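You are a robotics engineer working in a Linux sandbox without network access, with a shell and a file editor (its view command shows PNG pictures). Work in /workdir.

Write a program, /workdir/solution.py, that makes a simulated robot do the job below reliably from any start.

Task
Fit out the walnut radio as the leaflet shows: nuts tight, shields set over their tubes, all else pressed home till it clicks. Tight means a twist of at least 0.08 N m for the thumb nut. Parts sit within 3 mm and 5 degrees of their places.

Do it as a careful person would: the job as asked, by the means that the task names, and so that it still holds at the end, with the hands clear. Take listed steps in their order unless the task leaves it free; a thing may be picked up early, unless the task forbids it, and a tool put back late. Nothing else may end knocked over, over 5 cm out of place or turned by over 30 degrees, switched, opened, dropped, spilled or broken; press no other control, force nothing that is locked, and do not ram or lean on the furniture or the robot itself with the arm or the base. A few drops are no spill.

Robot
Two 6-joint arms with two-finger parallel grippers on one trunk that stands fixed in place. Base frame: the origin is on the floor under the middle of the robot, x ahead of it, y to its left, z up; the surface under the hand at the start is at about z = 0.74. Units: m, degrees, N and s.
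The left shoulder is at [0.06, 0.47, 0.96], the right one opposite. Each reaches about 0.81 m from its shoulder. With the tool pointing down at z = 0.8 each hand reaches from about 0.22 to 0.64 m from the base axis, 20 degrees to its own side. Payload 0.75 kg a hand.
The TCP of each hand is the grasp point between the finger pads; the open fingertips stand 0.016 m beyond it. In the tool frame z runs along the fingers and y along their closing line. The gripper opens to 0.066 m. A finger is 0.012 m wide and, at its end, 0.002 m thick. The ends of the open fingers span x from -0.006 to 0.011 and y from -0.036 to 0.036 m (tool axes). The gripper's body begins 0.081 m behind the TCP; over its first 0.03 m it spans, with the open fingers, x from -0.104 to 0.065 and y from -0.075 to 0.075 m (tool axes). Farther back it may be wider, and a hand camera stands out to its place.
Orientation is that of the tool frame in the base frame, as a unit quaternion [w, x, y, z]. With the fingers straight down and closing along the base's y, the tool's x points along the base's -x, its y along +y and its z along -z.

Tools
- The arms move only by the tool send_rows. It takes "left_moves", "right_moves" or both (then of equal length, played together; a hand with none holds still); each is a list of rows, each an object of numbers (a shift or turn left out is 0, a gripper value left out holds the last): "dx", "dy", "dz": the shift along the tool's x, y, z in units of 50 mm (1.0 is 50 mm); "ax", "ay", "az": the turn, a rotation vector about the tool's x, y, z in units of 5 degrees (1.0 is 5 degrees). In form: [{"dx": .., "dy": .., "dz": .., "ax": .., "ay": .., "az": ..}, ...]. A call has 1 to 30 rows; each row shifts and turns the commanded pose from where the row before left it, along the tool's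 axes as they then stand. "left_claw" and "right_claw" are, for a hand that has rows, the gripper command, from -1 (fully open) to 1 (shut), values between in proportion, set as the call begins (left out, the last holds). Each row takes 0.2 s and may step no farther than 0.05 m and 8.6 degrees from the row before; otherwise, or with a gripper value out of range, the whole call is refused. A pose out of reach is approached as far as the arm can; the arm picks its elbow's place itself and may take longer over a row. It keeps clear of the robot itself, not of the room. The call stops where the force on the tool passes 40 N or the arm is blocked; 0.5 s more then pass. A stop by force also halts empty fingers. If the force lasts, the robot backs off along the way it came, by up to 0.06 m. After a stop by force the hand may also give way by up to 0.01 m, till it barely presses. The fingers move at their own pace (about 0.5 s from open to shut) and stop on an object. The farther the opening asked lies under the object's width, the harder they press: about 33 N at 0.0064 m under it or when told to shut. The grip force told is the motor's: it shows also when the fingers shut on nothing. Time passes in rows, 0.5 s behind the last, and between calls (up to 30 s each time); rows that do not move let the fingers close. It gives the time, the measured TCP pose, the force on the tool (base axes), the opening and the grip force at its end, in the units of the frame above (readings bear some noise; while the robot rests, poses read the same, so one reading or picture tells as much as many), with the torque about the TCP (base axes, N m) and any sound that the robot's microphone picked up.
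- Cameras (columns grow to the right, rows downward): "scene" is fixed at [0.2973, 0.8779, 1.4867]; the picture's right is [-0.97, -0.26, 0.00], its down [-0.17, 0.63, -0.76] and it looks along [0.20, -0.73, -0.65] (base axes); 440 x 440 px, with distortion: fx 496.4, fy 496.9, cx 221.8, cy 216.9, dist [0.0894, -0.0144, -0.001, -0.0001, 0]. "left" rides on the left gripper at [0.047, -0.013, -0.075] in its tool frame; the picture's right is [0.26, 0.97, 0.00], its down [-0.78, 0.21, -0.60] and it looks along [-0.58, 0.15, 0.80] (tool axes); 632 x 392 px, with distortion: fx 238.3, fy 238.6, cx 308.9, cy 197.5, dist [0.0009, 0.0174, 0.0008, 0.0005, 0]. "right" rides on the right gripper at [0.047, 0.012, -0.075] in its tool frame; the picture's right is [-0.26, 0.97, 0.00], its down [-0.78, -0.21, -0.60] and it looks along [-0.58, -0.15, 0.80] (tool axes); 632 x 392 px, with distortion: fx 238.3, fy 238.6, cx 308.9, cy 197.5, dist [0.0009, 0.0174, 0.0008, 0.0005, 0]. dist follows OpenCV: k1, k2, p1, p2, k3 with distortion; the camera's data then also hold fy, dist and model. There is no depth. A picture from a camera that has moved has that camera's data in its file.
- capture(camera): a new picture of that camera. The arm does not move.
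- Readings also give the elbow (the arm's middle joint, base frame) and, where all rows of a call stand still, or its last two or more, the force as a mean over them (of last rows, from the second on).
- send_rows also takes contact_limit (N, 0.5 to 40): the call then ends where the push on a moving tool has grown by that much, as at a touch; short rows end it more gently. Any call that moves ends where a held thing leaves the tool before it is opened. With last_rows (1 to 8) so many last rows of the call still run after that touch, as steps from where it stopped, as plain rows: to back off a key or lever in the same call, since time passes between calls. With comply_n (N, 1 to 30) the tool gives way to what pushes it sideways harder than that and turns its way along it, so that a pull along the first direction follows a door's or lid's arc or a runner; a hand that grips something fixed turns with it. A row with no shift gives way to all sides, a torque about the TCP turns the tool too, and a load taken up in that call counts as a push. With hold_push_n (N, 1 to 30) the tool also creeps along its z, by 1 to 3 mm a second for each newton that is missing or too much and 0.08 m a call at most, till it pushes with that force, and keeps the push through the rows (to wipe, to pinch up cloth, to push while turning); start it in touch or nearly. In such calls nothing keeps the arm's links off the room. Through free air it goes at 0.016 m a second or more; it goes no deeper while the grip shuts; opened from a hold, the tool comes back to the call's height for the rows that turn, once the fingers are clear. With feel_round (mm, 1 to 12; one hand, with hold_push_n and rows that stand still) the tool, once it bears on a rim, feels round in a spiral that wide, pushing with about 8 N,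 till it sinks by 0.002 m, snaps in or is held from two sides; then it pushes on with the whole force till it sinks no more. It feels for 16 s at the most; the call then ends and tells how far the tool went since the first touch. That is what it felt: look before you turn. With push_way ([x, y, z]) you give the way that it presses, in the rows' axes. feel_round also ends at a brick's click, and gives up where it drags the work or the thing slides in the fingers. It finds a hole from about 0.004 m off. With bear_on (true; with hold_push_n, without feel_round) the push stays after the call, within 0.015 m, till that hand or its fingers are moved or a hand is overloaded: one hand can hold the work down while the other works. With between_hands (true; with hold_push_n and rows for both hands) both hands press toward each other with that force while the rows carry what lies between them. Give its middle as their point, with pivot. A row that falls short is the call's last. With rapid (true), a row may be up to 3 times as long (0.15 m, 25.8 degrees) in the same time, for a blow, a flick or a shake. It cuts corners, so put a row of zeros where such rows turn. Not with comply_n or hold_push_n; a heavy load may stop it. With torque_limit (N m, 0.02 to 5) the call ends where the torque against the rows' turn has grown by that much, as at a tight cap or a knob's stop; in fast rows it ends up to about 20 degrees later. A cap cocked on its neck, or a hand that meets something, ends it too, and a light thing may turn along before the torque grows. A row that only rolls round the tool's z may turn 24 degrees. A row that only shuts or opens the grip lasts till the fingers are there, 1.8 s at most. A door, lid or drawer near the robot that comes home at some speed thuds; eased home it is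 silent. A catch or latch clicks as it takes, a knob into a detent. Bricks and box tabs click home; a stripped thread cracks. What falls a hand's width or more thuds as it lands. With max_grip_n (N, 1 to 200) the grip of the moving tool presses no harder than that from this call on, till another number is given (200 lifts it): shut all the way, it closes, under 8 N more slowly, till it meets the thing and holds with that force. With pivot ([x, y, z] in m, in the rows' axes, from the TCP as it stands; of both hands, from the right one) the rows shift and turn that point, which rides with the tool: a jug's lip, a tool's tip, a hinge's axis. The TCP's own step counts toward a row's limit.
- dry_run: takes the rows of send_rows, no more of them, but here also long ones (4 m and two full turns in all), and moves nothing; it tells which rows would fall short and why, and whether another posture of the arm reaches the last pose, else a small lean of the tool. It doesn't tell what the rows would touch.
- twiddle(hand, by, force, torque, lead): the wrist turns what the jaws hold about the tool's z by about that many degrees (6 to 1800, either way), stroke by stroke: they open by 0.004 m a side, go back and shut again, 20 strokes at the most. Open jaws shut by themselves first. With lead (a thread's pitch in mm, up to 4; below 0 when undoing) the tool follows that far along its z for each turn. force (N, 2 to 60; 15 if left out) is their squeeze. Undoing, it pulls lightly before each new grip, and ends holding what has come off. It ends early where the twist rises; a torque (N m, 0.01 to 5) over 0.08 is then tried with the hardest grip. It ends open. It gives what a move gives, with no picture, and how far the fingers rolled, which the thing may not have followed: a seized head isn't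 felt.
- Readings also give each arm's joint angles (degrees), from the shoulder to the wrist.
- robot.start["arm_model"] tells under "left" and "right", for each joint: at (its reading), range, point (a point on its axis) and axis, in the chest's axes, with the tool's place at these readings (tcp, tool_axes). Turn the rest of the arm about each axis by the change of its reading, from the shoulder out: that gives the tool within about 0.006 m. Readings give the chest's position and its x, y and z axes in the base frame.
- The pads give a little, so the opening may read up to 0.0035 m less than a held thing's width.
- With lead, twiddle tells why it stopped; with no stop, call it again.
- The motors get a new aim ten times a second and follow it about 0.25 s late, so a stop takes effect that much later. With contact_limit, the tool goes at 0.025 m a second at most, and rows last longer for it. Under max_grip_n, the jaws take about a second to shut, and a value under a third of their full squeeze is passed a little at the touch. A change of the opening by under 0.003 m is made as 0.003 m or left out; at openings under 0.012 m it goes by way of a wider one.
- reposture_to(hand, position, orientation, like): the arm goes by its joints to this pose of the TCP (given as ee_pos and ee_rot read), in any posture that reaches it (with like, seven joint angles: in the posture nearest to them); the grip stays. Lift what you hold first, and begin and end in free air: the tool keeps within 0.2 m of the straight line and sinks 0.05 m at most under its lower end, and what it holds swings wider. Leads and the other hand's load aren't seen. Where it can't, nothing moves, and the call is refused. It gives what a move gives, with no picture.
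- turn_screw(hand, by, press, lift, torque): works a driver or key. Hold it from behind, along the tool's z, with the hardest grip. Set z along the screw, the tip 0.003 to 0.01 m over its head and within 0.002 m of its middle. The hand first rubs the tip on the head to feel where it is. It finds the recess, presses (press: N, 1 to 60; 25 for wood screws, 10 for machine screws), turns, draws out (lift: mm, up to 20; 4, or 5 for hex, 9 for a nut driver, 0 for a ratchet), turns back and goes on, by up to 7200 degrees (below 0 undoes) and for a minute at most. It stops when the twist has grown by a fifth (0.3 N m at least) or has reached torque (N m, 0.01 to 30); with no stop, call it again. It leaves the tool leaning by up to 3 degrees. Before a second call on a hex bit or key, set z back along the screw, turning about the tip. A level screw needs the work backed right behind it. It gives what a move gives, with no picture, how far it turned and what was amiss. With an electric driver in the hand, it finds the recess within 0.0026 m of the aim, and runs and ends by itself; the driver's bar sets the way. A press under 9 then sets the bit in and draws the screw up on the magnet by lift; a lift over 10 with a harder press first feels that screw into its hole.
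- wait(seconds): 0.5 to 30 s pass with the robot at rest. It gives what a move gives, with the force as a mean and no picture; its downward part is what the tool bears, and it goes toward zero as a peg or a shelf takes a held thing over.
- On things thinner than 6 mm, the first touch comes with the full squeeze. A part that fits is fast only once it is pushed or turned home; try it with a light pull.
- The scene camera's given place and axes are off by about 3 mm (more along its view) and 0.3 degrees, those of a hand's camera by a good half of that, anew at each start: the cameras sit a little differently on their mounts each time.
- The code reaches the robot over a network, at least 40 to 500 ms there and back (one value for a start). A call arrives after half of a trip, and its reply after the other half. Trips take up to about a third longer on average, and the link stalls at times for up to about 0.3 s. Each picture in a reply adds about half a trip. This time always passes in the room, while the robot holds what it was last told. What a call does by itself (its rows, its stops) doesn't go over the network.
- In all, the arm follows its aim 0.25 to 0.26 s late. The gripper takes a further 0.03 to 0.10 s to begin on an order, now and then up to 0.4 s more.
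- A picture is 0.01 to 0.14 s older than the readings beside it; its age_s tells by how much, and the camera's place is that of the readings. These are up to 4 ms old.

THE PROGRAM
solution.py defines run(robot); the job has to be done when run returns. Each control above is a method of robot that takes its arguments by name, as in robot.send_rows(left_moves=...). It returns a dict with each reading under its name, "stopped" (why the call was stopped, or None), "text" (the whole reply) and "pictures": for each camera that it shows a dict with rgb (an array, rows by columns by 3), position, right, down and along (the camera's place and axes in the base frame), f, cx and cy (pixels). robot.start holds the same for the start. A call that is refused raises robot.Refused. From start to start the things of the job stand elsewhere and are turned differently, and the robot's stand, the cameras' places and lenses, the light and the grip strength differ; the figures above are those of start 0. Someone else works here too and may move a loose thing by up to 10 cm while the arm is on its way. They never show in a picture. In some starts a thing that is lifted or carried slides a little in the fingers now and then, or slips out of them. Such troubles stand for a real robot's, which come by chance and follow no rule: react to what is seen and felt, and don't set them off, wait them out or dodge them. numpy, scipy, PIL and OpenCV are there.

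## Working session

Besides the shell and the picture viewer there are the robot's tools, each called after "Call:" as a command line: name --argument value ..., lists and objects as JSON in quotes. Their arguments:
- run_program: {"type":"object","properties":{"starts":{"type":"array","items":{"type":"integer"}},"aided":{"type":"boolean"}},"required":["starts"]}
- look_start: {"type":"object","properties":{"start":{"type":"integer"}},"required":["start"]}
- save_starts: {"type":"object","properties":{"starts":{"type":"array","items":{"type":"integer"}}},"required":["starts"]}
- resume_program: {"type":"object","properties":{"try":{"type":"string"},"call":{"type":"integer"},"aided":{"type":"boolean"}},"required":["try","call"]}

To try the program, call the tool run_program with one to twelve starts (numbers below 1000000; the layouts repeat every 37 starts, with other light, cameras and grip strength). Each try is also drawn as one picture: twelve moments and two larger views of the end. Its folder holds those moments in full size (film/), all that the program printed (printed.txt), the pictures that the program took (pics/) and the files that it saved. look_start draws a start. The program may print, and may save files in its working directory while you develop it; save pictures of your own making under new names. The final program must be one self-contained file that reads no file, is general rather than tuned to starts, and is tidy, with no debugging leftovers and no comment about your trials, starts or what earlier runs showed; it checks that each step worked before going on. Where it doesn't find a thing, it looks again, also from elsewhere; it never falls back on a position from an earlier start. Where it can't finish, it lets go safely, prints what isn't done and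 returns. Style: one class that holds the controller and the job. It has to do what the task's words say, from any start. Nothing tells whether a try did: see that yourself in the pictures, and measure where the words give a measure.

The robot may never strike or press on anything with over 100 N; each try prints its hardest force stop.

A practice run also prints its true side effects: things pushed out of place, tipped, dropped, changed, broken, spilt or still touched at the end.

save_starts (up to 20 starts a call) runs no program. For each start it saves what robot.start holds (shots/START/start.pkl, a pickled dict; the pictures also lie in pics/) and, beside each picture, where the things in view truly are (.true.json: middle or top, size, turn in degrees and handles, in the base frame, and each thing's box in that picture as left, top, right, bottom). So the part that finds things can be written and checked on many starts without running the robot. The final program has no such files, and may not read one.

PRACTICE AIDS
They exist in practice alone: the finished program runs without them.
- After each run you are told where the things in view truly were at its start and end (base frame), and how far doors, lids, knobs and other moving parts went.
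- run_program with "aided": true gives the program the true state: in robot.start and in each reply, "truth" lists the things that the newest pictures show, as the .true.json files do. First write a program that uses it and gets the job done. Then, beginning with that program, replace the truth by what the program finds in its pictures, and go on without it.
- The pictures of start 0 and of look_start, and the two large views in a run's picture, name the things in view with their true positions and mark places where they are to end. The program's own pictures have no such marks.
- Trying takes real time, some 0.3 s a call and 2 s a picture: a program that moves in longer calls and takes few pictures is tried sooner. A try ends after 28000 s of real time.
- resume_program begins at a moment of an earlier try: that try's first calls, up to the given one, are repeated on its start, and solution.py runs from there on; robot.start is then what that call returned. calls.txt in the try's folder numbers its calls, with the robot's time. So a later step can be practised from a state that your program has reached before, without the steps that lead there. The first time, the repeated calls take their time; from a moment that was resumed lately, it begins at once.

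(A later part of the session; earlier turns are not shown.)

```bash
cd /workdir; cat src/f_plan.py; cat src/c_xkinds.py
```

```text
    # ------------------------------------------------------------ planning

    def room(self, points, floor=True):
        """How far each point lies from the radio and the parts and, with floor, from the table."""
        local = carry(inverse(self.radio()), points)
        outside = np.c_[np.abs(local[:, :2]) - CABINET, local[:, 2]]
        gaps = np.linalg.norm(np.maximum(outside, 0), axis=1) + np.minimum(outside.max(1), 0)
        if floor:
            gaps = np.minimum(gaps, points[:, 2] - TABLE)
        for part in self.parts:
            if part is not self.load:
                local, shape = carry(inverse(part.frame), points), part.kind.shape
                near = np.linalg.norm(local - shape.middle, axis=1) < shape.span + 0.05
                if near.any():
                    gaps[near] = np.minimum(gaps[near], gap_to(shape, local[near]))
        return gaps

    def strain(self, hand, tool, opening, shifts=()):
        """How awkward a pose is, with the ways along these shifts from it; infinite out of reach."""
        poses = [tool] + [shifted(tool, share * shift) for shift in shifts for share in (0.5, 1)]
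        if not all(self.reaches(hand, each) for each in poses):
            return np.inf
        gaps = np.min([self.room(carry(each, hand_points(round(opening, 3)))) for each in poses], 0)
        gaps[:12] += 12 * MM
        if gaps.min() < -2 * MM:
            return np.inf
        every = np.array([self.readings_for(hand, each) for each in poses])
        joints, straightest, spare = every[0] / DEG, every[:, 2].min() / DEG, np.minimum(every - JOINT_LOW, JOINT_HIGH - every).min() / DEG
        return ((max(0, 14 - gaps.min() / MM) / 4) ** 2 + (max(0, 60 - joints[2]) / 14) ** 2 + (max(0, 38 - straightest) / 6) ** 2
                + (max(0, 35 - joints[4]) / 14) ** 2 + (joints[3] / 70) ** 2 + (max(0, 6 - spare) / 2) ** 2)

    def holding(self, hand, point, tilt, swing):
        """The tool's pose with its pads at a point, leaning by tilt and swung off the arm's plane."""
        axes = attitude(self.bearing(hand, point) + swing, tilt)
        return pose(point - axes @ PAD, axes)

    def best_hold(self, hand, kind, foot, tilt, rise=0.0):
        """The least awkward way to hold a part that stands on this point, this much above its usual grip."""
        holds = []
        for swing in np.arange(-90, 91, 5 if kind.bent else 15) * DEG:
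            tool = self.holding(hand, foot + (kind.grip + rise) * UP, tilt, swing)
            strain = self.strain(hand, tool, kind.width + 0.014, (retreat(kind, tool), (kind.above - kind.home + 0.032) * UP))
            holds.append(Record(cost=strain + (swing / (50 * DEG)) ** 2 + (tilt / (35 * DEG)) ** 2 + rise / MM,
                                hand=hand, tilt=tilt, swing=swing, rise=rise, axes=tool[:3, :3]))
        return min(holds, key=lambda hold: hold.cost)

    def plan_carry(self, parts, goal, rises=(0.0,)):
        """Picks the part and the hold that bring one of these parts to a point best."""
        kind, plans = parts[0].kind, [Record(cost=np.inf)]
        for hand, tilt, rise in product(HANDS, TILTS[:None if kind.bent else -2], rises):
            put = self.best_hold(hand, kind, goal, tilt, rise)
            for part in parts if put.cost < min(plan.cost for plan in plans) else ():
                hold = self.best_hold(hand, kind, part.frame[:3, 3], tilt, rise)
                plans.append(Record(cost=put.cost + hold.cost, part=part, hold=hold, goal=goal))
        return min(plans, key=lambda plan: plan.cost)

    def free_spots(self, kind):
        """Points on the table where a part can be stood, those that both hands reach best first."""
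        spots = grid((0.05, 0.025), (0.36, 0.04), 0) + (0.375, 0.01, TABLE)
        spots = spots[self.room(spots + 0.1 * UP, floor=False) > 0.03]
        spots = spots[self.room(spots + 0.01 * UP, floor=False) > kind.shape.radius + 0.012]
        spots = [spot for spot in spots if all(np.linalg.norm(spot - board) > 0.075 for board in self.boards)]
        return sorted(spots, key=lambda spot: max(np.linalg.norm(spot - shoulder) for shoulder in self.shoulder.values()))

    def plan_relay(self, parts, goal):
        """The best first leg of a way to a point by a stop on the table; its cost is that of both legs."""
        kind, plans = parts[0].kind, [Record(cost=np.inf)]
        for spot in self.free_spots(kind)[:4]:
            plan = self.plan_carry(parts, spot, (0.0, min(kind.shape.height - kind.grip - 4 * MM, 7 * MM)))
            plan.cost += self.plan_carry([Record(kind=kind, frame=pose(spot))], goal).cost
            plans.append(plan)
        return min(plans, key=lambda plan: plan.cost)

    def plan_screwing(self, point):
        """The hand, the tilt and the swing to either side that turn a nut best."""
        plans = []
        for hand, tilt in product(HANDS, np.arange(10, 56, 5) * DEG):
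            strain = 0
            for swing in np.arange(0, 71, 5) * DEG:
                strain = max(strain, *(self.strain(hand, self.holding(hand, point, tilt, side * swing), 0.03) for side in (1, -1)))
                plans.append((strain + (tilt / (25 * DEG)) ** 2 + 10 / (swing + 1e-3), hand, tilt, swing))
        return min(plans)[1:]

    def plan_stroke(self, horn, angle):
        """The tilt and the swings of the stroke that turns the horn farthest by this angle."""
        point, strokes = carry(horn.frame, horn.kind.grip * UP), [(0, 0, 0, 0)]
        swings = np.sign(angle) * np.arange(-85, 86, 5) * DEG
        for tilt in np.arange(30, 71, 5) * DEG:
            tools = [self.holding(self.hand, point, tilt, swing) for swing in swings]
            entering = [self.strain(self.hand, tool, horn.kind.width + 0.016, [retreat(horn.kind, tool)]) for tool in tools]
            for first in np.flatnonzero(np.array(entering) < 9):
                steps = min(int(np.ceil(abs(angle) / (5 * DEG))), len(swings) - 1 - first)
                free = [self.reaches(self.hand, tool) for tool in tools[first + 1:first + 1 + steps]] + [False]
                turned = min(abs(angle), free.index(False) * 5 * DEG)
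                worth = turned / DEG + 20 * (turned == abs(angle)) - 2 * entering[first] - tilt / (8 * DEG)
                strokes.append((worth, tilt, swings[first], swings[first] + np.sign(angle) * turned))
        return max(strokes)[1:]

    def swept_points(self):
        """Points on the hand and on what it holds, in the tool frame."""
        points = hand_points(round(self.opening(), 3))[::3]
        return np.vstack([points, carry(self.load.held, self.load.kind.shape.rims[::5, :3])]) if self.load else points

    def raised(self, tool, floor):
        """The pose lifted till nothing hangs below floor, and drawn in as far as the arm needs for that."""
        lift = max(0, floor - carry(tool, self.swept_points())[:, 2].min()) * UP
        inward = -about_z(self.bearing(self.hand, tool[:3, 3]))[:, 0]
        options = [shifted(tool, lift + back * inward) for back in np.arange(0, 0.2, 0.005)]
        return next((option for option in options if self.reaches(self.hand, option)
                     and self.readings_for(self.hand, option)[2] > 30 * DEG), tool)

    def travel(self, goal, **options):
        """Moves to a pose over whatever stands between, no higher than needed."""
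        if not self.reaches(self.hand, goal):
            raise RuntimeError("it is out of reach")
        here, points, ways = self.tool(), self.swept_points(), []
        for floor in np.arange(0.86, 1.07, 0.025):
            up, over = self.raised(here, floor), self.raised(goal, floor)
            first, last = self.readings_for(self.hand, up), self.readings_for(self.hand, over)
            count = int(np.abs((last - first) / (np.array([3.5, 3.5, 4, 7, 7, 7]) * DEG)).max()) + 2
            across = list(np.linspace(first, last, count)[1:])
            gap = min(self.room(carry(self.tool_at(self.hand, joints), points)).min() for joints in [first] + across)
            ways.append((gap, self.line(here, up) + across + self.line(over, goal, 0.02)))
            if gap > 0.024:
                break
        self.drive(max(ways, key=lambda way: way[0])[1], **options)

    def facing(self, position, tilt, swing=0, roll=0):
        """A pose of the working hand; angles in degrees, with y, swing and roll as for the left hand."""
        side = 1 if self.hand == "left" else -1
        position = np.multiply(position, (1, side, 1))
        axes = attitude(self.bearing(self.hand, position) + side * swing * DEG, tilt * DEG)
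        return pose(position, axes @ about_z(side * roll * DEG))

    def park(self):
        self.travel(self.facing((0.33, 0.45, 1.05), 10))

    def use(self, hand):
        if hand != self.hand:
            self.park()
            self.hand = hand


def kind(stations, tint, grip, width, entry, rest, home=0.5, above=0, stand=0):
    """A sort of part, with its tint as tints_of gives it. In mm: where it is gripped and how wide it
    is there; how high above the panel its foot meets its place, comes to rest and sits when home;
    how high it must start from to pass over something; how high above the table it is laid out."""
    shape = make_shape(stations)
    return Record(shape=shape, bent=shape.middle[0] > 5 * MM, tint=np.array(tint), grip=grip * MM, width=width * MM,
                  entry=entry * MM, rest=rest * MM, home=home * MM, above=max(above, entry) * MM, stand=stand * MM)


def coil(tint):
    return kind([(15.7, 0, 1), (15.7, 17.9, 0), (16.7, 17.9, 1), (16.7, 54.5, 1), (15.7, 54.5, 0), (15.7, 57.3, 0),
                 (17.5, 57.3, 1), (17.5, 60.9, 0), (16.5, 62, 0), (12.2, 62, 1)], tint, grip=44, width=33.4, entry=10.8, rest=2)


HORN_BEND = [(12.55 + 6.05 * t, 87.9 + 39.7 * np.sin(t * np.pi / 2), 0, 39.7 * (1 - np.cos(t * np.pi / 2)), 90 * t)
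             for t in np.linspace(0, 1, 9)]
HORN_BELL = [(18.6 + 38.9 * (0.24 * t + 0.76 * t ** 3.5), 127.6, t == 1, 39.7 + 60 * t, 90)
             for t in np.linspace(0, 1, 8)[1:]]
KINDS = {
    "nut": kind([(9.5, 0, 1), (9.5, 14, 1), (2.6, 14, 1)], (-0.9, 0.22, -0.67),
                grip=8.5, width=18.8, entry=20, rest=13, home=8.4),
    "tube": kind([(14.5, 0, 1), (14.5, 29.3, 1), (14, 29.3, 0), (15.3, 38, 0), (17.05, 48, 0), (18.5, 58, 0), (19, 65, 0),
                  (18.8, 70.9, 1), (18, 75, 0), (16.6, 80, 0), (13.5, 84, 0), (8.1, 87.5, 0), (3.1, 90, 0)], (-0.8, 0.03, 0.08),
                 grip=62, width=36, entry=15.3, rest=2, stand=6),
    "shield": kind([(23.8, 0, 1), (23.8, 95.8, 1), (20.9, 100, 1), (6.8, 100, 1)], (-0.2, 0, 0.04),
                   grip=78, width=47.6, entry=15.3, rest=0, above=90),
    "red coil": coil((-0.75, 1, 0.07)),
    "green coil": coil((-0.8, -0.78, -0.42)),
    "yellow coil": coil((-0.4, 0.16, -1.05)),
    "dial": kind([(27, 0, 1), (27, 2.1, 0), (15, 9.6, 0), (15, 21.6, 1), (13.5, 23.1, 0), (6, 24, 0)], (-1.2, 0, 0.15),
                 grip=18, width=29, entry=12, rest=2.5, home=1),
    "knob": kind([(13.1, 0, 1), (13.1, 21.9, 1), (11.5, 23, 0), (6, 24, 0)], (-0.75, 0.42, -0.26),
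                 grip=13, width=26, entry=12, rest=2.5, home=1),
    "driver": kind([(23.9, 0, 1), (23.9, 25, 0), (22.5, 26.7, 1), (14.1, 26.7, 0), (14.1, 45.8, 0), (13.8, 46.1, 1),
                    (10.9, 46.1, 1)], (-0.25, 0, 0.09), grip=37, width=27.6, entry=9.1, rest=2),
    "horn": kind([(9, 0, 1), (9, 17.8, 0), (12.2, 17.8, 1), (12.2, 24, 1), (9, 24, 1)] + HORN_BEND + HORN_BELL,
                 (-1.1, 0, 0.12), grip=33, width=19.6, entry=46, rest=30.5, home=28.3, stand=6),
}
# The leaflet's steps. Neighbours are fitted in the order that leaves the hand most room.
STEPS = ([("nut", at) for at in STUDS] + [("tube", at) for at in TUBE_SOCKETS[::-1]]
         + [("shield", at) for at in TUBE_SOCKETS[1::-1]]
         + [(colour + " coil", COIL_CUPS[colour]) for colour in ("yellow", "green", "red")]
         + [("dial", at) for at in DIAL_SHAFTS] + [("knob", at) for at in KNOB_SHAFTS]
         + [("driver", DRIVER_CUP), ("horn", DRIVER_CUP)])


def retreat(kind, tool):
    """The shift that takes the open fingers off a part: over its top, or back from under a bend."""
    return -0.05 * tool[:3, 2] if kind.bent else (kind.shape.height - kind.grip + 0.025) * UP


@lru_cache(None)
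def hand_points(opening):
    """Points all over the hand in the tool frame; the first 12 lie on the fingertips."""
    tip = np.linspace(FINGER[0][:2], FINGER[0][[2, 1]] + (0, 0, -0.012), 3).reshape(-1, 3)
    linkage = np.array([(x, y, z) for x in (-28, 28) for y in (10, 42) for z in (-81, -105)]) * MM
    pieces = [np.linspace(piece[:, None], piece[None], 6).reshape(-1, 3) for piece in FINGER + (linkage,)]
    finger = np.unique(np.round(np.vstack(pieces) / (4 * MM)), axis=0) * 4 * MM
    finger = finger[finger[:, 2] < 0]
    points = [(piece + (0, opening / 2, 0)) * (1, side, 1) for piece in (tip, finger) for side in (1, -1)]
    for low, high in HAND_BOXES:
        box = np.stack(np.meshgrid(*[np.linspace(a, b, (b - a) // 16 + 2) for a, b in zip(low, high)]), -1).reshape(-1, 3)
        points.append(box[((box == low) | (box == high)).any(1)] * MM)
    return np.vstack(points)
```

```bash
cd /workdir; cat src/g_job.py src/z_run.py
```

```text
    # ------------------------------------------------------------ picking up and putting down

    def measure_standing(self, part, reach):
        """Looks for a part that stands within reach of where it is thought to be."""
        fit = self.sight(self.look(), part, [part.frame], grid((reach, MM), (reach, MM), (2 * MM, 2 * MM)),
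                         [3 * MM, 3 * MM, 2 * MM, 0.3 * DEG, 0.3 * DEG, 5 * DEG if part.kind.bent and part.seat is None else 1e-4])
        if not fit.good:
            raise RuntimeError("it isn't where it was seen")
        part.frame = fit.frame

    def measure_load(self, view, doubt=0.3, slide=6, swing=9, margin=0.11):
        """Measures how the load sits in the fingers, within this doubt (mm and degrees) of how it sat.
        If that fits the picture better by margin, it is taken to have slid or swung between them."""
        part, tool, pads = self.load, self.tool_at(view.hand, view.joints), pose(PAD)
        frame, spread = tool @ part.held, np.array([MM, MM, MM, DEG, DEG, DEG if part.kind.bent else 1e-4])
        guesses = [tool @ nudged(pads, (0, 0, 0, 0, angle, 0)) @ inverse(pads) @ part.held
                   for angle in grid((swing * DEG, 3 * DEG))[:, 0]]
        firm = self.sight(view, part, [frame], grid(0, 0, 0), doubt * spread)
        loose = self.sight(view, part, guesses, grid((slide * MM, MM), 0, (slide * MM, MM)) @ tool[:3, :3].T, 2 * spread)
        fit = loose if loose.worth > max(firm.worth + margin, 0.7) else firm
        if fit.share > 0.35:
            part.held = inverse(tool) @ fit.frame
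        return fit

    def grasp(self, part, tilt, swing, rise=0.0):
        """Grips a standing part, looking at it twice on the way in. The tool leans more if the reach needs it."""
        kind = part.kind

        def near(share):
            point = carry(part.frame, (kind.grip + rise) * UP)
            tools = [self.holding(self.hand, point, tilt + more, swing) for more in np.arange(0, 12) * DEG]
            tool = next((tool for tool in tools if self.reaches(self.hand, tool)), tools[0])
            return shifted(tool, share * retreat(kind, tool))

        self.travel(near(1), **self.jaws(kind.width + 0.016))
        self.measure_standing(part, 0.016)
        try:
            self.go(near(0.55), 0.01)
            self.measure_standing(part, 0.005)
            self.go(near(0.1), 0.006)
            self.settle(near(0), PAD, 1.3 * MM, 1.5 * MM)
            self.grip(0, max_grip_n=200)
            if abs(self.opening() - kind.width) > 4.5 * MM:
                raise RuntimeError("the fingers didn't close on it")
        except RuntimeError:
            self.grip(kind.width + 0.016)
            self.go(near(1), 0.008)
            raise
        held = inverse(self.tool()) @ part.frame
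        part.held, self.load = shifted(held, (0, -carry(held, kind.grip * UP)[1], 0)), part

    def take(self, part, hold):
        self.use(hold.hand)
        self.anchor()
        self.grasp(part, hold.tilt, hold.swing, hold.rise)
        self.shift(0.04 * UP)
        self.measure_load(self.look(), 1.5, margin=0.05)

    def load_hold(self, foot):
        """The best way to stand the load on a point, as it now sits in the fingers."""
        x, _, z = self.load.held[:3, 2]
        return self.best_hold(self.hand, self.load.kind, foot, np.arctan2(-x, -z))

    def upright(self, axes, foot):
        """The tool's pose near these axes that holds the load upright with its foot at a point."""
        held = self.load.held
        axes = turn(np.cross(axes @ held[:3, 2], UP)) @ axes
        return pose(foot - axes @ held[:3, 3], axes)

    def let_go(self):
        """Takes the strain off the load, opens the fingers and lifts them clear."""
        part = self.load
        self.follow([self.joints[self.hand]], push=2)
        frame, self.load = self.tool() @ part.held, None
        part.frame = pose(frame[:3, 3], about_z(yaw_of(frame)))
        self.grip(part.kind.width + 0.014)
        self.shift(retreat(part.kind, self.tool()))

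    def set_down(self, spots):
        """Stands the load on the handiest of these points."""
        hold, spot = min(((self.load_hold(spot), spot) for spot in spots), key=lambda option: option[0].cost)
        self.travel(self.upright(hold.axes, spot + 0.03 * UP))
        self.measure_load(self.look(), swing=24)
        self.go(self.upright(hold.axes, spot + 5 * MM * UP), 0.006)
        self.follow(self.line(self.tool(), self.upright(hold.axes, spot - 3 * MM * UP), 2 * MM), push=0.5)
        part = self.load
        self.let_go()
        part.frame[2, 3] = spot[2]

    # ------------------------------------------------------------ putting a part in its place

    def load_height(self):
        return carry(self.tool(), self.load.held[:3, 3])[2] - PANEL

    def lower(self, axes, at, offset):
        """Lowers the load into its place, with a wiggle if it catches; tells whether it went in.
        Held up, the soft arm pushes outward, so the aim draws back as it passes below the rim."""
        rim = self.place(at, self.load.kind.entry)
        frame = about_z(self.bearing(self.hand, rim)) * MM

        def over(depth, angle=0.0, wiggle=0.0):
            out, aside = 1.3 * wiggle * np.cos(angle) - 0.3 * max(depth - 0.5, 0), 2.5 * wiggle * np.sin(angle)
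            return self.upright(axes, rim + frame @ (offset[0] + out, offset[1] + aside, -depth))

        self.settle(over(-2.5), self.load.held[:3, 3], 0.7 * MM, 2 * MM)
        for way in ([over(depth) for depth in (-1, 0.5, 2, 3.5, 5)],
                    [over(6.5, angle, 1) for angle in np.linspace(np.pi, 5 * np.pi, 13)] + [over(6.5)]):
            self.follow([self.readings_for(self.hand, tool) for tool in way], push=0.1)
            if self.load_height() < self.load.kind.entry - 3.5 * MM:
                return True
        return False

    def sink(self, tool):
        """Lets the load down to this pose, in which it rests; tells by a look whether it got there."""
        level = self.load.kind.rest + 3.5 * MM
        self.follow(self.line(self.tool(), tool, 3 * MM), push=0.3)
        if self.load_height() > level - MM:
            self.follow([self.readings_for(self.hand, tool)], push=5)
        self.measure_load(self.look(), margin=0.16)
        return self.load_height() < level

    def set_in(self, at, tries):
        """Steers the load over its place and lowers it in. If it lands on the rim, it is lifted and tried again."""
        kind = self.load.kind
        axes = self.load_hold(self.place(at, kind.home)).axes

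        def over(height):
            return self.upright(axes, self.place(at, height))

        self.travel(over(kind.above + 0.03))
        for height in sorted({kind.above + 0.014, kind.above + 0.006, kind.entry + 0.006}, reverse=True):
            view = self.look()
            self.measure_load(view)
            if not kind.bent:
                self.follow_radio(view)
            self.go(over(height), 0.006)
        for attempt, offset in enumerate(tries):
            view = self.look()
            self.measure_load(view, **(dict(swing=24, margin=0.07) if attempt else {}))
            self.learn_panel(view)
            if self.lower(axes, at, offset) and self.sink(over(kind.rest)):
                self.seat(self.load, at, kind.rest)
                return
            self.drive(self.line(self.tool(), over(kind.entry + 5 * MM), 4 * MM))
        self.drive(self.line(self.tool(), over(kind.above + 0.02), 0.008))
        raise RuntimeError("it won't go into its place")

    def draw_radio(self, at):
        """Draws the radio a little toward its front by the bare shaft at this place, with one finger behind it."""
        way, point = -self.radio()[:3, 0], self.place(at, SHAFT_GRIP)
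        holds = [(hand, attitude(yaw_of(self.radio()) + side * 90 * DEG, tilt)) for hand, side, tilt in product(HANDS, (1, -1), TILTS)]
        hand, axes = min(holds, key=lambda hold: hold[1][2, 2] + self.strain(hold[0], pose(point - hold[1] @ PAD, hold[1]), 0.024, [0.03 * way]))
        self.use(hand)

        def over(height):
            return pose(self.place(at, SHAFT_GRIP + height) - axes @ PAD, axes)

        self.travel(over(0.03), **self.jaws(0.024))
        self.follow_radio(self.look())
        self.go(over(0.006), 0.006)
        self.settle(over(0), PAD, 1.5 * MM, 1.5 * MM)
        self.grip(0, max_grip_n=200)
        for force in (12, 16, 19, 22, 25, 28, 30, 30):
            drawn = (self.tool() - over(0))[:3, 3] @ way
            if drawn > 0.018 or self.follow([self.readings_for(hand, shifted(over(0), (drawn + 0.005) * way))], force, way):
                break
        self.follow([self.joints[hand]])
        self.grip(0.024)
        self.shift(0.12 * UP)
        self.find_radio(forget=True)

    def make_room(self, parts):
        """Draws the radio forward, by a few centimetres at most, while these parts all stand too close behind it to be gripped."""
        for _ in range(4):
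            x, y, _ = carry(inverse(self.radio()), [part.frame[:3, 3] for part in parts]).T
            moved = twist_between(self.first_radio, self.radio())
            bare = [at for name, at in STEPS if name in ("dial", "knob") and not self.seated(name, at)]
            if (not bare or x.min() < CABINET[0] or np.hypot(*moved[:2]) > 0.028 or abs(moved[5]) > 17 * DEG
                    or any(self.best_hold(hand, part.kind, part.frame[:3, 3], tilt).cost < 8
                           for part, hand, tilt in product(parts, HANDS, TILTS)) or np.abs(y).min() > CABINET[1] + 0.02):
                return
            self.draw_radio(min(bare, key=lambda at: abs(at[1] * MM - y[0])))

    def fetch(self, name, at):
        """Takes up a part so that it can go to its place, by way of the table if one hold won't do for both."""
        parts = [part for part in self.parts if part.name == name and part.seat is None]
        if not parts:
            raise RuntimeError("it isn't to be seen")
        self.make_room(parts)
        goal = self.place(at, parts[0].kind.home)
        plan = self.plan_carry(parts, goal)
        if plan.cost > 12 and not parts[0].kind.bent:
            relay = self.plan_relay(parts, goal)
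            if relay.cost + 3 < plan.cost:
                self.take(relay.part, relay.hold)
                self.set_down([relay.goal])
                plan = self.plan_carry([relay.part], goal)
        if plan.cost > 150:
            raise RuntimeError("no hand can bring it to its place")
        self.take(plan.part, plan.hold)

    # ------------------------------------------------------------ making it fast

    def clicks_owed(self):
        """How many clicks the step at hand still lacks: its own, and one for each part that came out again."""
        return 1 + sum(sound.count("pop") - sound.count("snap") for sound in self.sounds)

    def press(self):
        """Presses the load down, harder each time and following it if it slides, till it clicks; then eases off."""
        start = self.tool()
        for push in (8, 14, 20, 26, 30, 33, 33):
            sunk = start[2, 3] - self.tool()[2, 3]
            stopped = self.follow([self.readings_for(self.hand, shifted(start, -(sunk + 1.5 * MM) * UP))], push=push)
            if stopped or self.clicks_owed() < 1 or sunk > 8 * MM:
                break
        self.follow([self.joints[self.hand]] * 5, push=np.linspace(3 if stopped else push, 3, 6)[1:])

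    def arc(self, point, tilt, first, last):
        """The joint readings that swing the pads about the upright through a point."""
        swings = np.linspace(first, last, int(abs(last - first) / (7 * DEG)) + 2)[1:]
        return [self.readings_for(self.hand, self.holding(self.hand, point, tilt, swing)) for swing in swings]

    def swing_about(self, point):
        """How far the tool is now swung off the arm's plane through a point."""
        x, y = self.tool()[:2, 1]
        return (np.arctan2(-x, y) - self.bearing(self.hand, point) + np.pi) % (2 * np.pi) - np.pi

    def screw(self, nut, at):
        """Turns a nut down stroke by stroke, till it shows at the foot of its stud and its twist has
        stopped two strokes. The looks between also follow the radio, which creeps under the strokes."""
        hand, tilt, swing = self.plan_screwing(self.place(at, nut.kind.home + nut.kind.grip))
        self.use(hand)
        above = self.holding(hand, self.place(at, nut.kind.rest + 0.034), tilt, 0)
        self.travel(above, **self.jaws(0.03))
        stops = 0
        for _ in range(int(2 * NUT_TURNS * np.pi / swing / 3)):
            height = self.inspect(nut)
            if height > nut.kind.home + 0.8 * MM:
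                stops = 0
            if stops >= 2:
                return
            point = self.place(at, height + 7 * MM)

            def swung(last, **options):
                return self.follow(self.arc(point, tilt, self.swing_about(point), last), **options) or ""

            self.go(self.holding(hand, point, tilt, 0), 0.006)
            for _ in range(3):
                swung(swing, pause=3, **self.jaws(0.03))
                stopped = swung(-swing, push=2, pause=5, max_grip_n=NUT_GRIP, torque_limit=NUT_TWIST, **self.jaws(0))
                stops += "torque" in stopped
                if stops > 2 or "force" in stopped:
                    break
            swung(0, pause=3, **self.jaws(0.03))
            self.go(above, 0.008)
        raise RuntimeError("it doesn't get tight")

    def horn_angle(self, horn):
        """Looks at the horn from above; returns how far it has still to turn. It goes the long way
        round, which keeps its bell off the hand."""
        foot = horn.frame[:3, 3]
        point = foot - 0.17 * about_z(self.bearing(self.hand, foot))[:, 0]
        self.travel(self.holding(self.hand, np.r_[point[:2], 1.07], 10 * DEG, 0), **self.jaws(FULL_OPENING))
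        view = self.look()
        self.learn_panel(view, (8, 5, 3, 2))
        guesses = [pose(horn.frame[:3, 3], about_z(yaw_of(horn.frame) + yaw)) for yaw in grid((30 * DEG, 2 * DEG))[:, 0]]
        fit = self.sight(view, horn, guesses, grid((2 * MM, MM), (2 * MM, MM), 0), [MM, MM, MM, 0.5 * DEG, 0.5 * DEG, 3 * DEG])
        if not fit.good:
            raise RuntimeError("it isn't where it was put")
        self.seat(horn, DRIVER_CUP, horn.kind.rest, yaw_of(fit.frame))
        return (np.pi - yaw_of(horn.seat) + 1) % (2 * np.pi) - 1

    def turn_horn(self, horn):
        """Turns the horn in its socket till its bell faces the front, and presses it home."""
        for _ in range(7):
            angle = self.horn_angle(horn)
            if abs(angle) < 3 * DEG and self.clicks_owed() < 1:
                return
            tilt, first, last = self.plan_stroke(horn, angle + (self.clicks_owed() < 1) * np.sign(angle) * 2 * DEG)
            self.grasp(horn, tilt, first)
            self.follow(self.arc(carry(self.tool(), PAD), tilt, first, last), push=1.5)
            if abs(angle) < 15 * DEG:
                self.press()
            self.let_go()
            self.seat(horn, DRIVER_CUP, horn.kind.rest, yaw_of(horn.frame))
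        raise RuntimeError("it won't turn and click")

    def seat(self, part, at, height, yaw=0.0):
        """Notes that a part stands in its place, and so moves with the radio."""
        part.seat = pose((at[0] * MM, at[1] * MM, height), about_z(yaw - yaw_of(self.radio())))
        part.frame = self.radio() @ part.seat

    def inspect(self, part):
        """Makes sure by a look that a part stands in its place; returns its foot's height over the panel."""
        view = self.look()
        self.follow_radio(view, 0.3)
        fit = self.sight(view, part, [part.frame], grid((2 * MM, MM), (2 * MM, MM), (6 * MM, MM)), [MM, MM, 2 * MM, DEG, DEG, 1e-4])
        if not fit.good:
            raise RuntimeError("it doesn't show in its place")
        return fit.frame[2, 3] - PANEL

    def fasten(self, part, at):
        """Presses or screws a part home that has been set in its place, and lets it go."""
        clicks = part.name not in ("nut", "shield")
        if clicks and not part.kind.bent and self.clicks_owed() > 0:
            if not self.load:
                hold = self.plan_carry([part], part.frame[:3, 3]).hold
                self.use(hold.hand)
                self.grasp(part, hold.tilt, hold.swing)
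                if np.linalg.norm(part.frame[:3, 3] - self.place(at, part.kind.rest)) > 5 * MM:
                    part.seat = None
                    self.shift(0.03 * UP)
                    raise RuntimeError("it stood on the rim")
            self.press()
        if self.load:
            self.let_go()
            self.seat(part, at, part.kind.rest, yaw_of(part.frame))
        if part.name == "nut":
            self.screw(part, at)
        if part.kind.bent:
            self.turn_horn(part)
        if clicks and self.clicks_owed() > 0:
            raise RuntimeError("it didn't click")
        self.seat(part, at, part.kind.home, yaw_of(part.frame))
        self.inspect(part)

    # ------------------------------------------------------------ the job

    def free_hand(self):
        """Lets go of the load in its place or on the table; the horn goes back to where it stood."""
        if self.load and abs(self.opening() - self.load.kind.width) > 5 * MM:
            self.load = None
        if self.load and self.load.seat is not None:
            self.let_go()
        elif self.load:
            self.set_down([self.load.frame[:3, 3]] if self.load.kind.bent else self.free_spots(self.load.kind))

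    def recover(self):
        """Gets ready to try a step again. The horn can't stand on the table, so it stays in the hand."""
        self.sag[self.hand] = SAG.copy()
        self.anchor()
        if self.load and self.load.kind.bent and self.load.seat is None and self.opening() > self.load.kind.width - 5 * MM:
            return
        self.free_hand()
        self.find_radio(forget=True)
        self.survey()

    def seated(self, name, at):
        """The part of this name that stands at this place, if there is one."""
        return next((part for part in self.parts if part.name == name and part.seat is not None
                     and np.allclose(part.seat[:2, 3], np.multiply(at, MM))), None)

    def fit(self, name, at):
        """Does one step of the leaflet, trying again where something goes wrong."""
        self.sounds.clear()
        for attempt in range(ATTEMPTS):
            try:
                if attempt:
                    self.recover()
                if not self.seated(name, at):
                    if not self.load:
                        self.fetch(name, at)
                    self.set_in(at, np.roll(RETRY_OFFSETS, -3 * attempt, 0)[:4])
                self.fasten(self.seated(name, at), at)
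                return
            except (RuntimeError, self.robot.Refused) as trouble:
                self.report(f"{name}: {trouble}")
        raise RuntimeError(f"the {name} can't be fitted")

    def prepare(self):
        for self.hand in HANDS[::-1]:
            self.anchor()
        for self.hand in HANDS[::-1]:
            self.go(self.facing((0.33, 0.45, 1.05), 10))
        for hand in HANDS:
            self.use(hand)
            self.calibrate()
        self.first_radio = self.radio()
        self.survey()

    def report(self, text):
        print(text)

    def finish(self):
        """Leaves the working hand empty and clear of the bench."""
        try:
            if self.load:
                self.anchor()
                self.free_hand()
            self.park()
        except (RuntimeError, self.robot.Refused) as trouble:
            self.report(f"The hand couldn't be taken clear: {trouble}")

    def work(self):
        try:
            self.prepare()
            for name, at in STEPS:
                self.fit(name, at)
                self.done += 1
        except (RuntimeError, self.robot.Refused) as trouble:
            self.report(f"Stopped, as {trouble}. Not fitted: " + ", ".join(name for name, _ in STEPS[self.done:]))
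        self.finish()


def run(robot):
    RadioFitter(robot).work()
```

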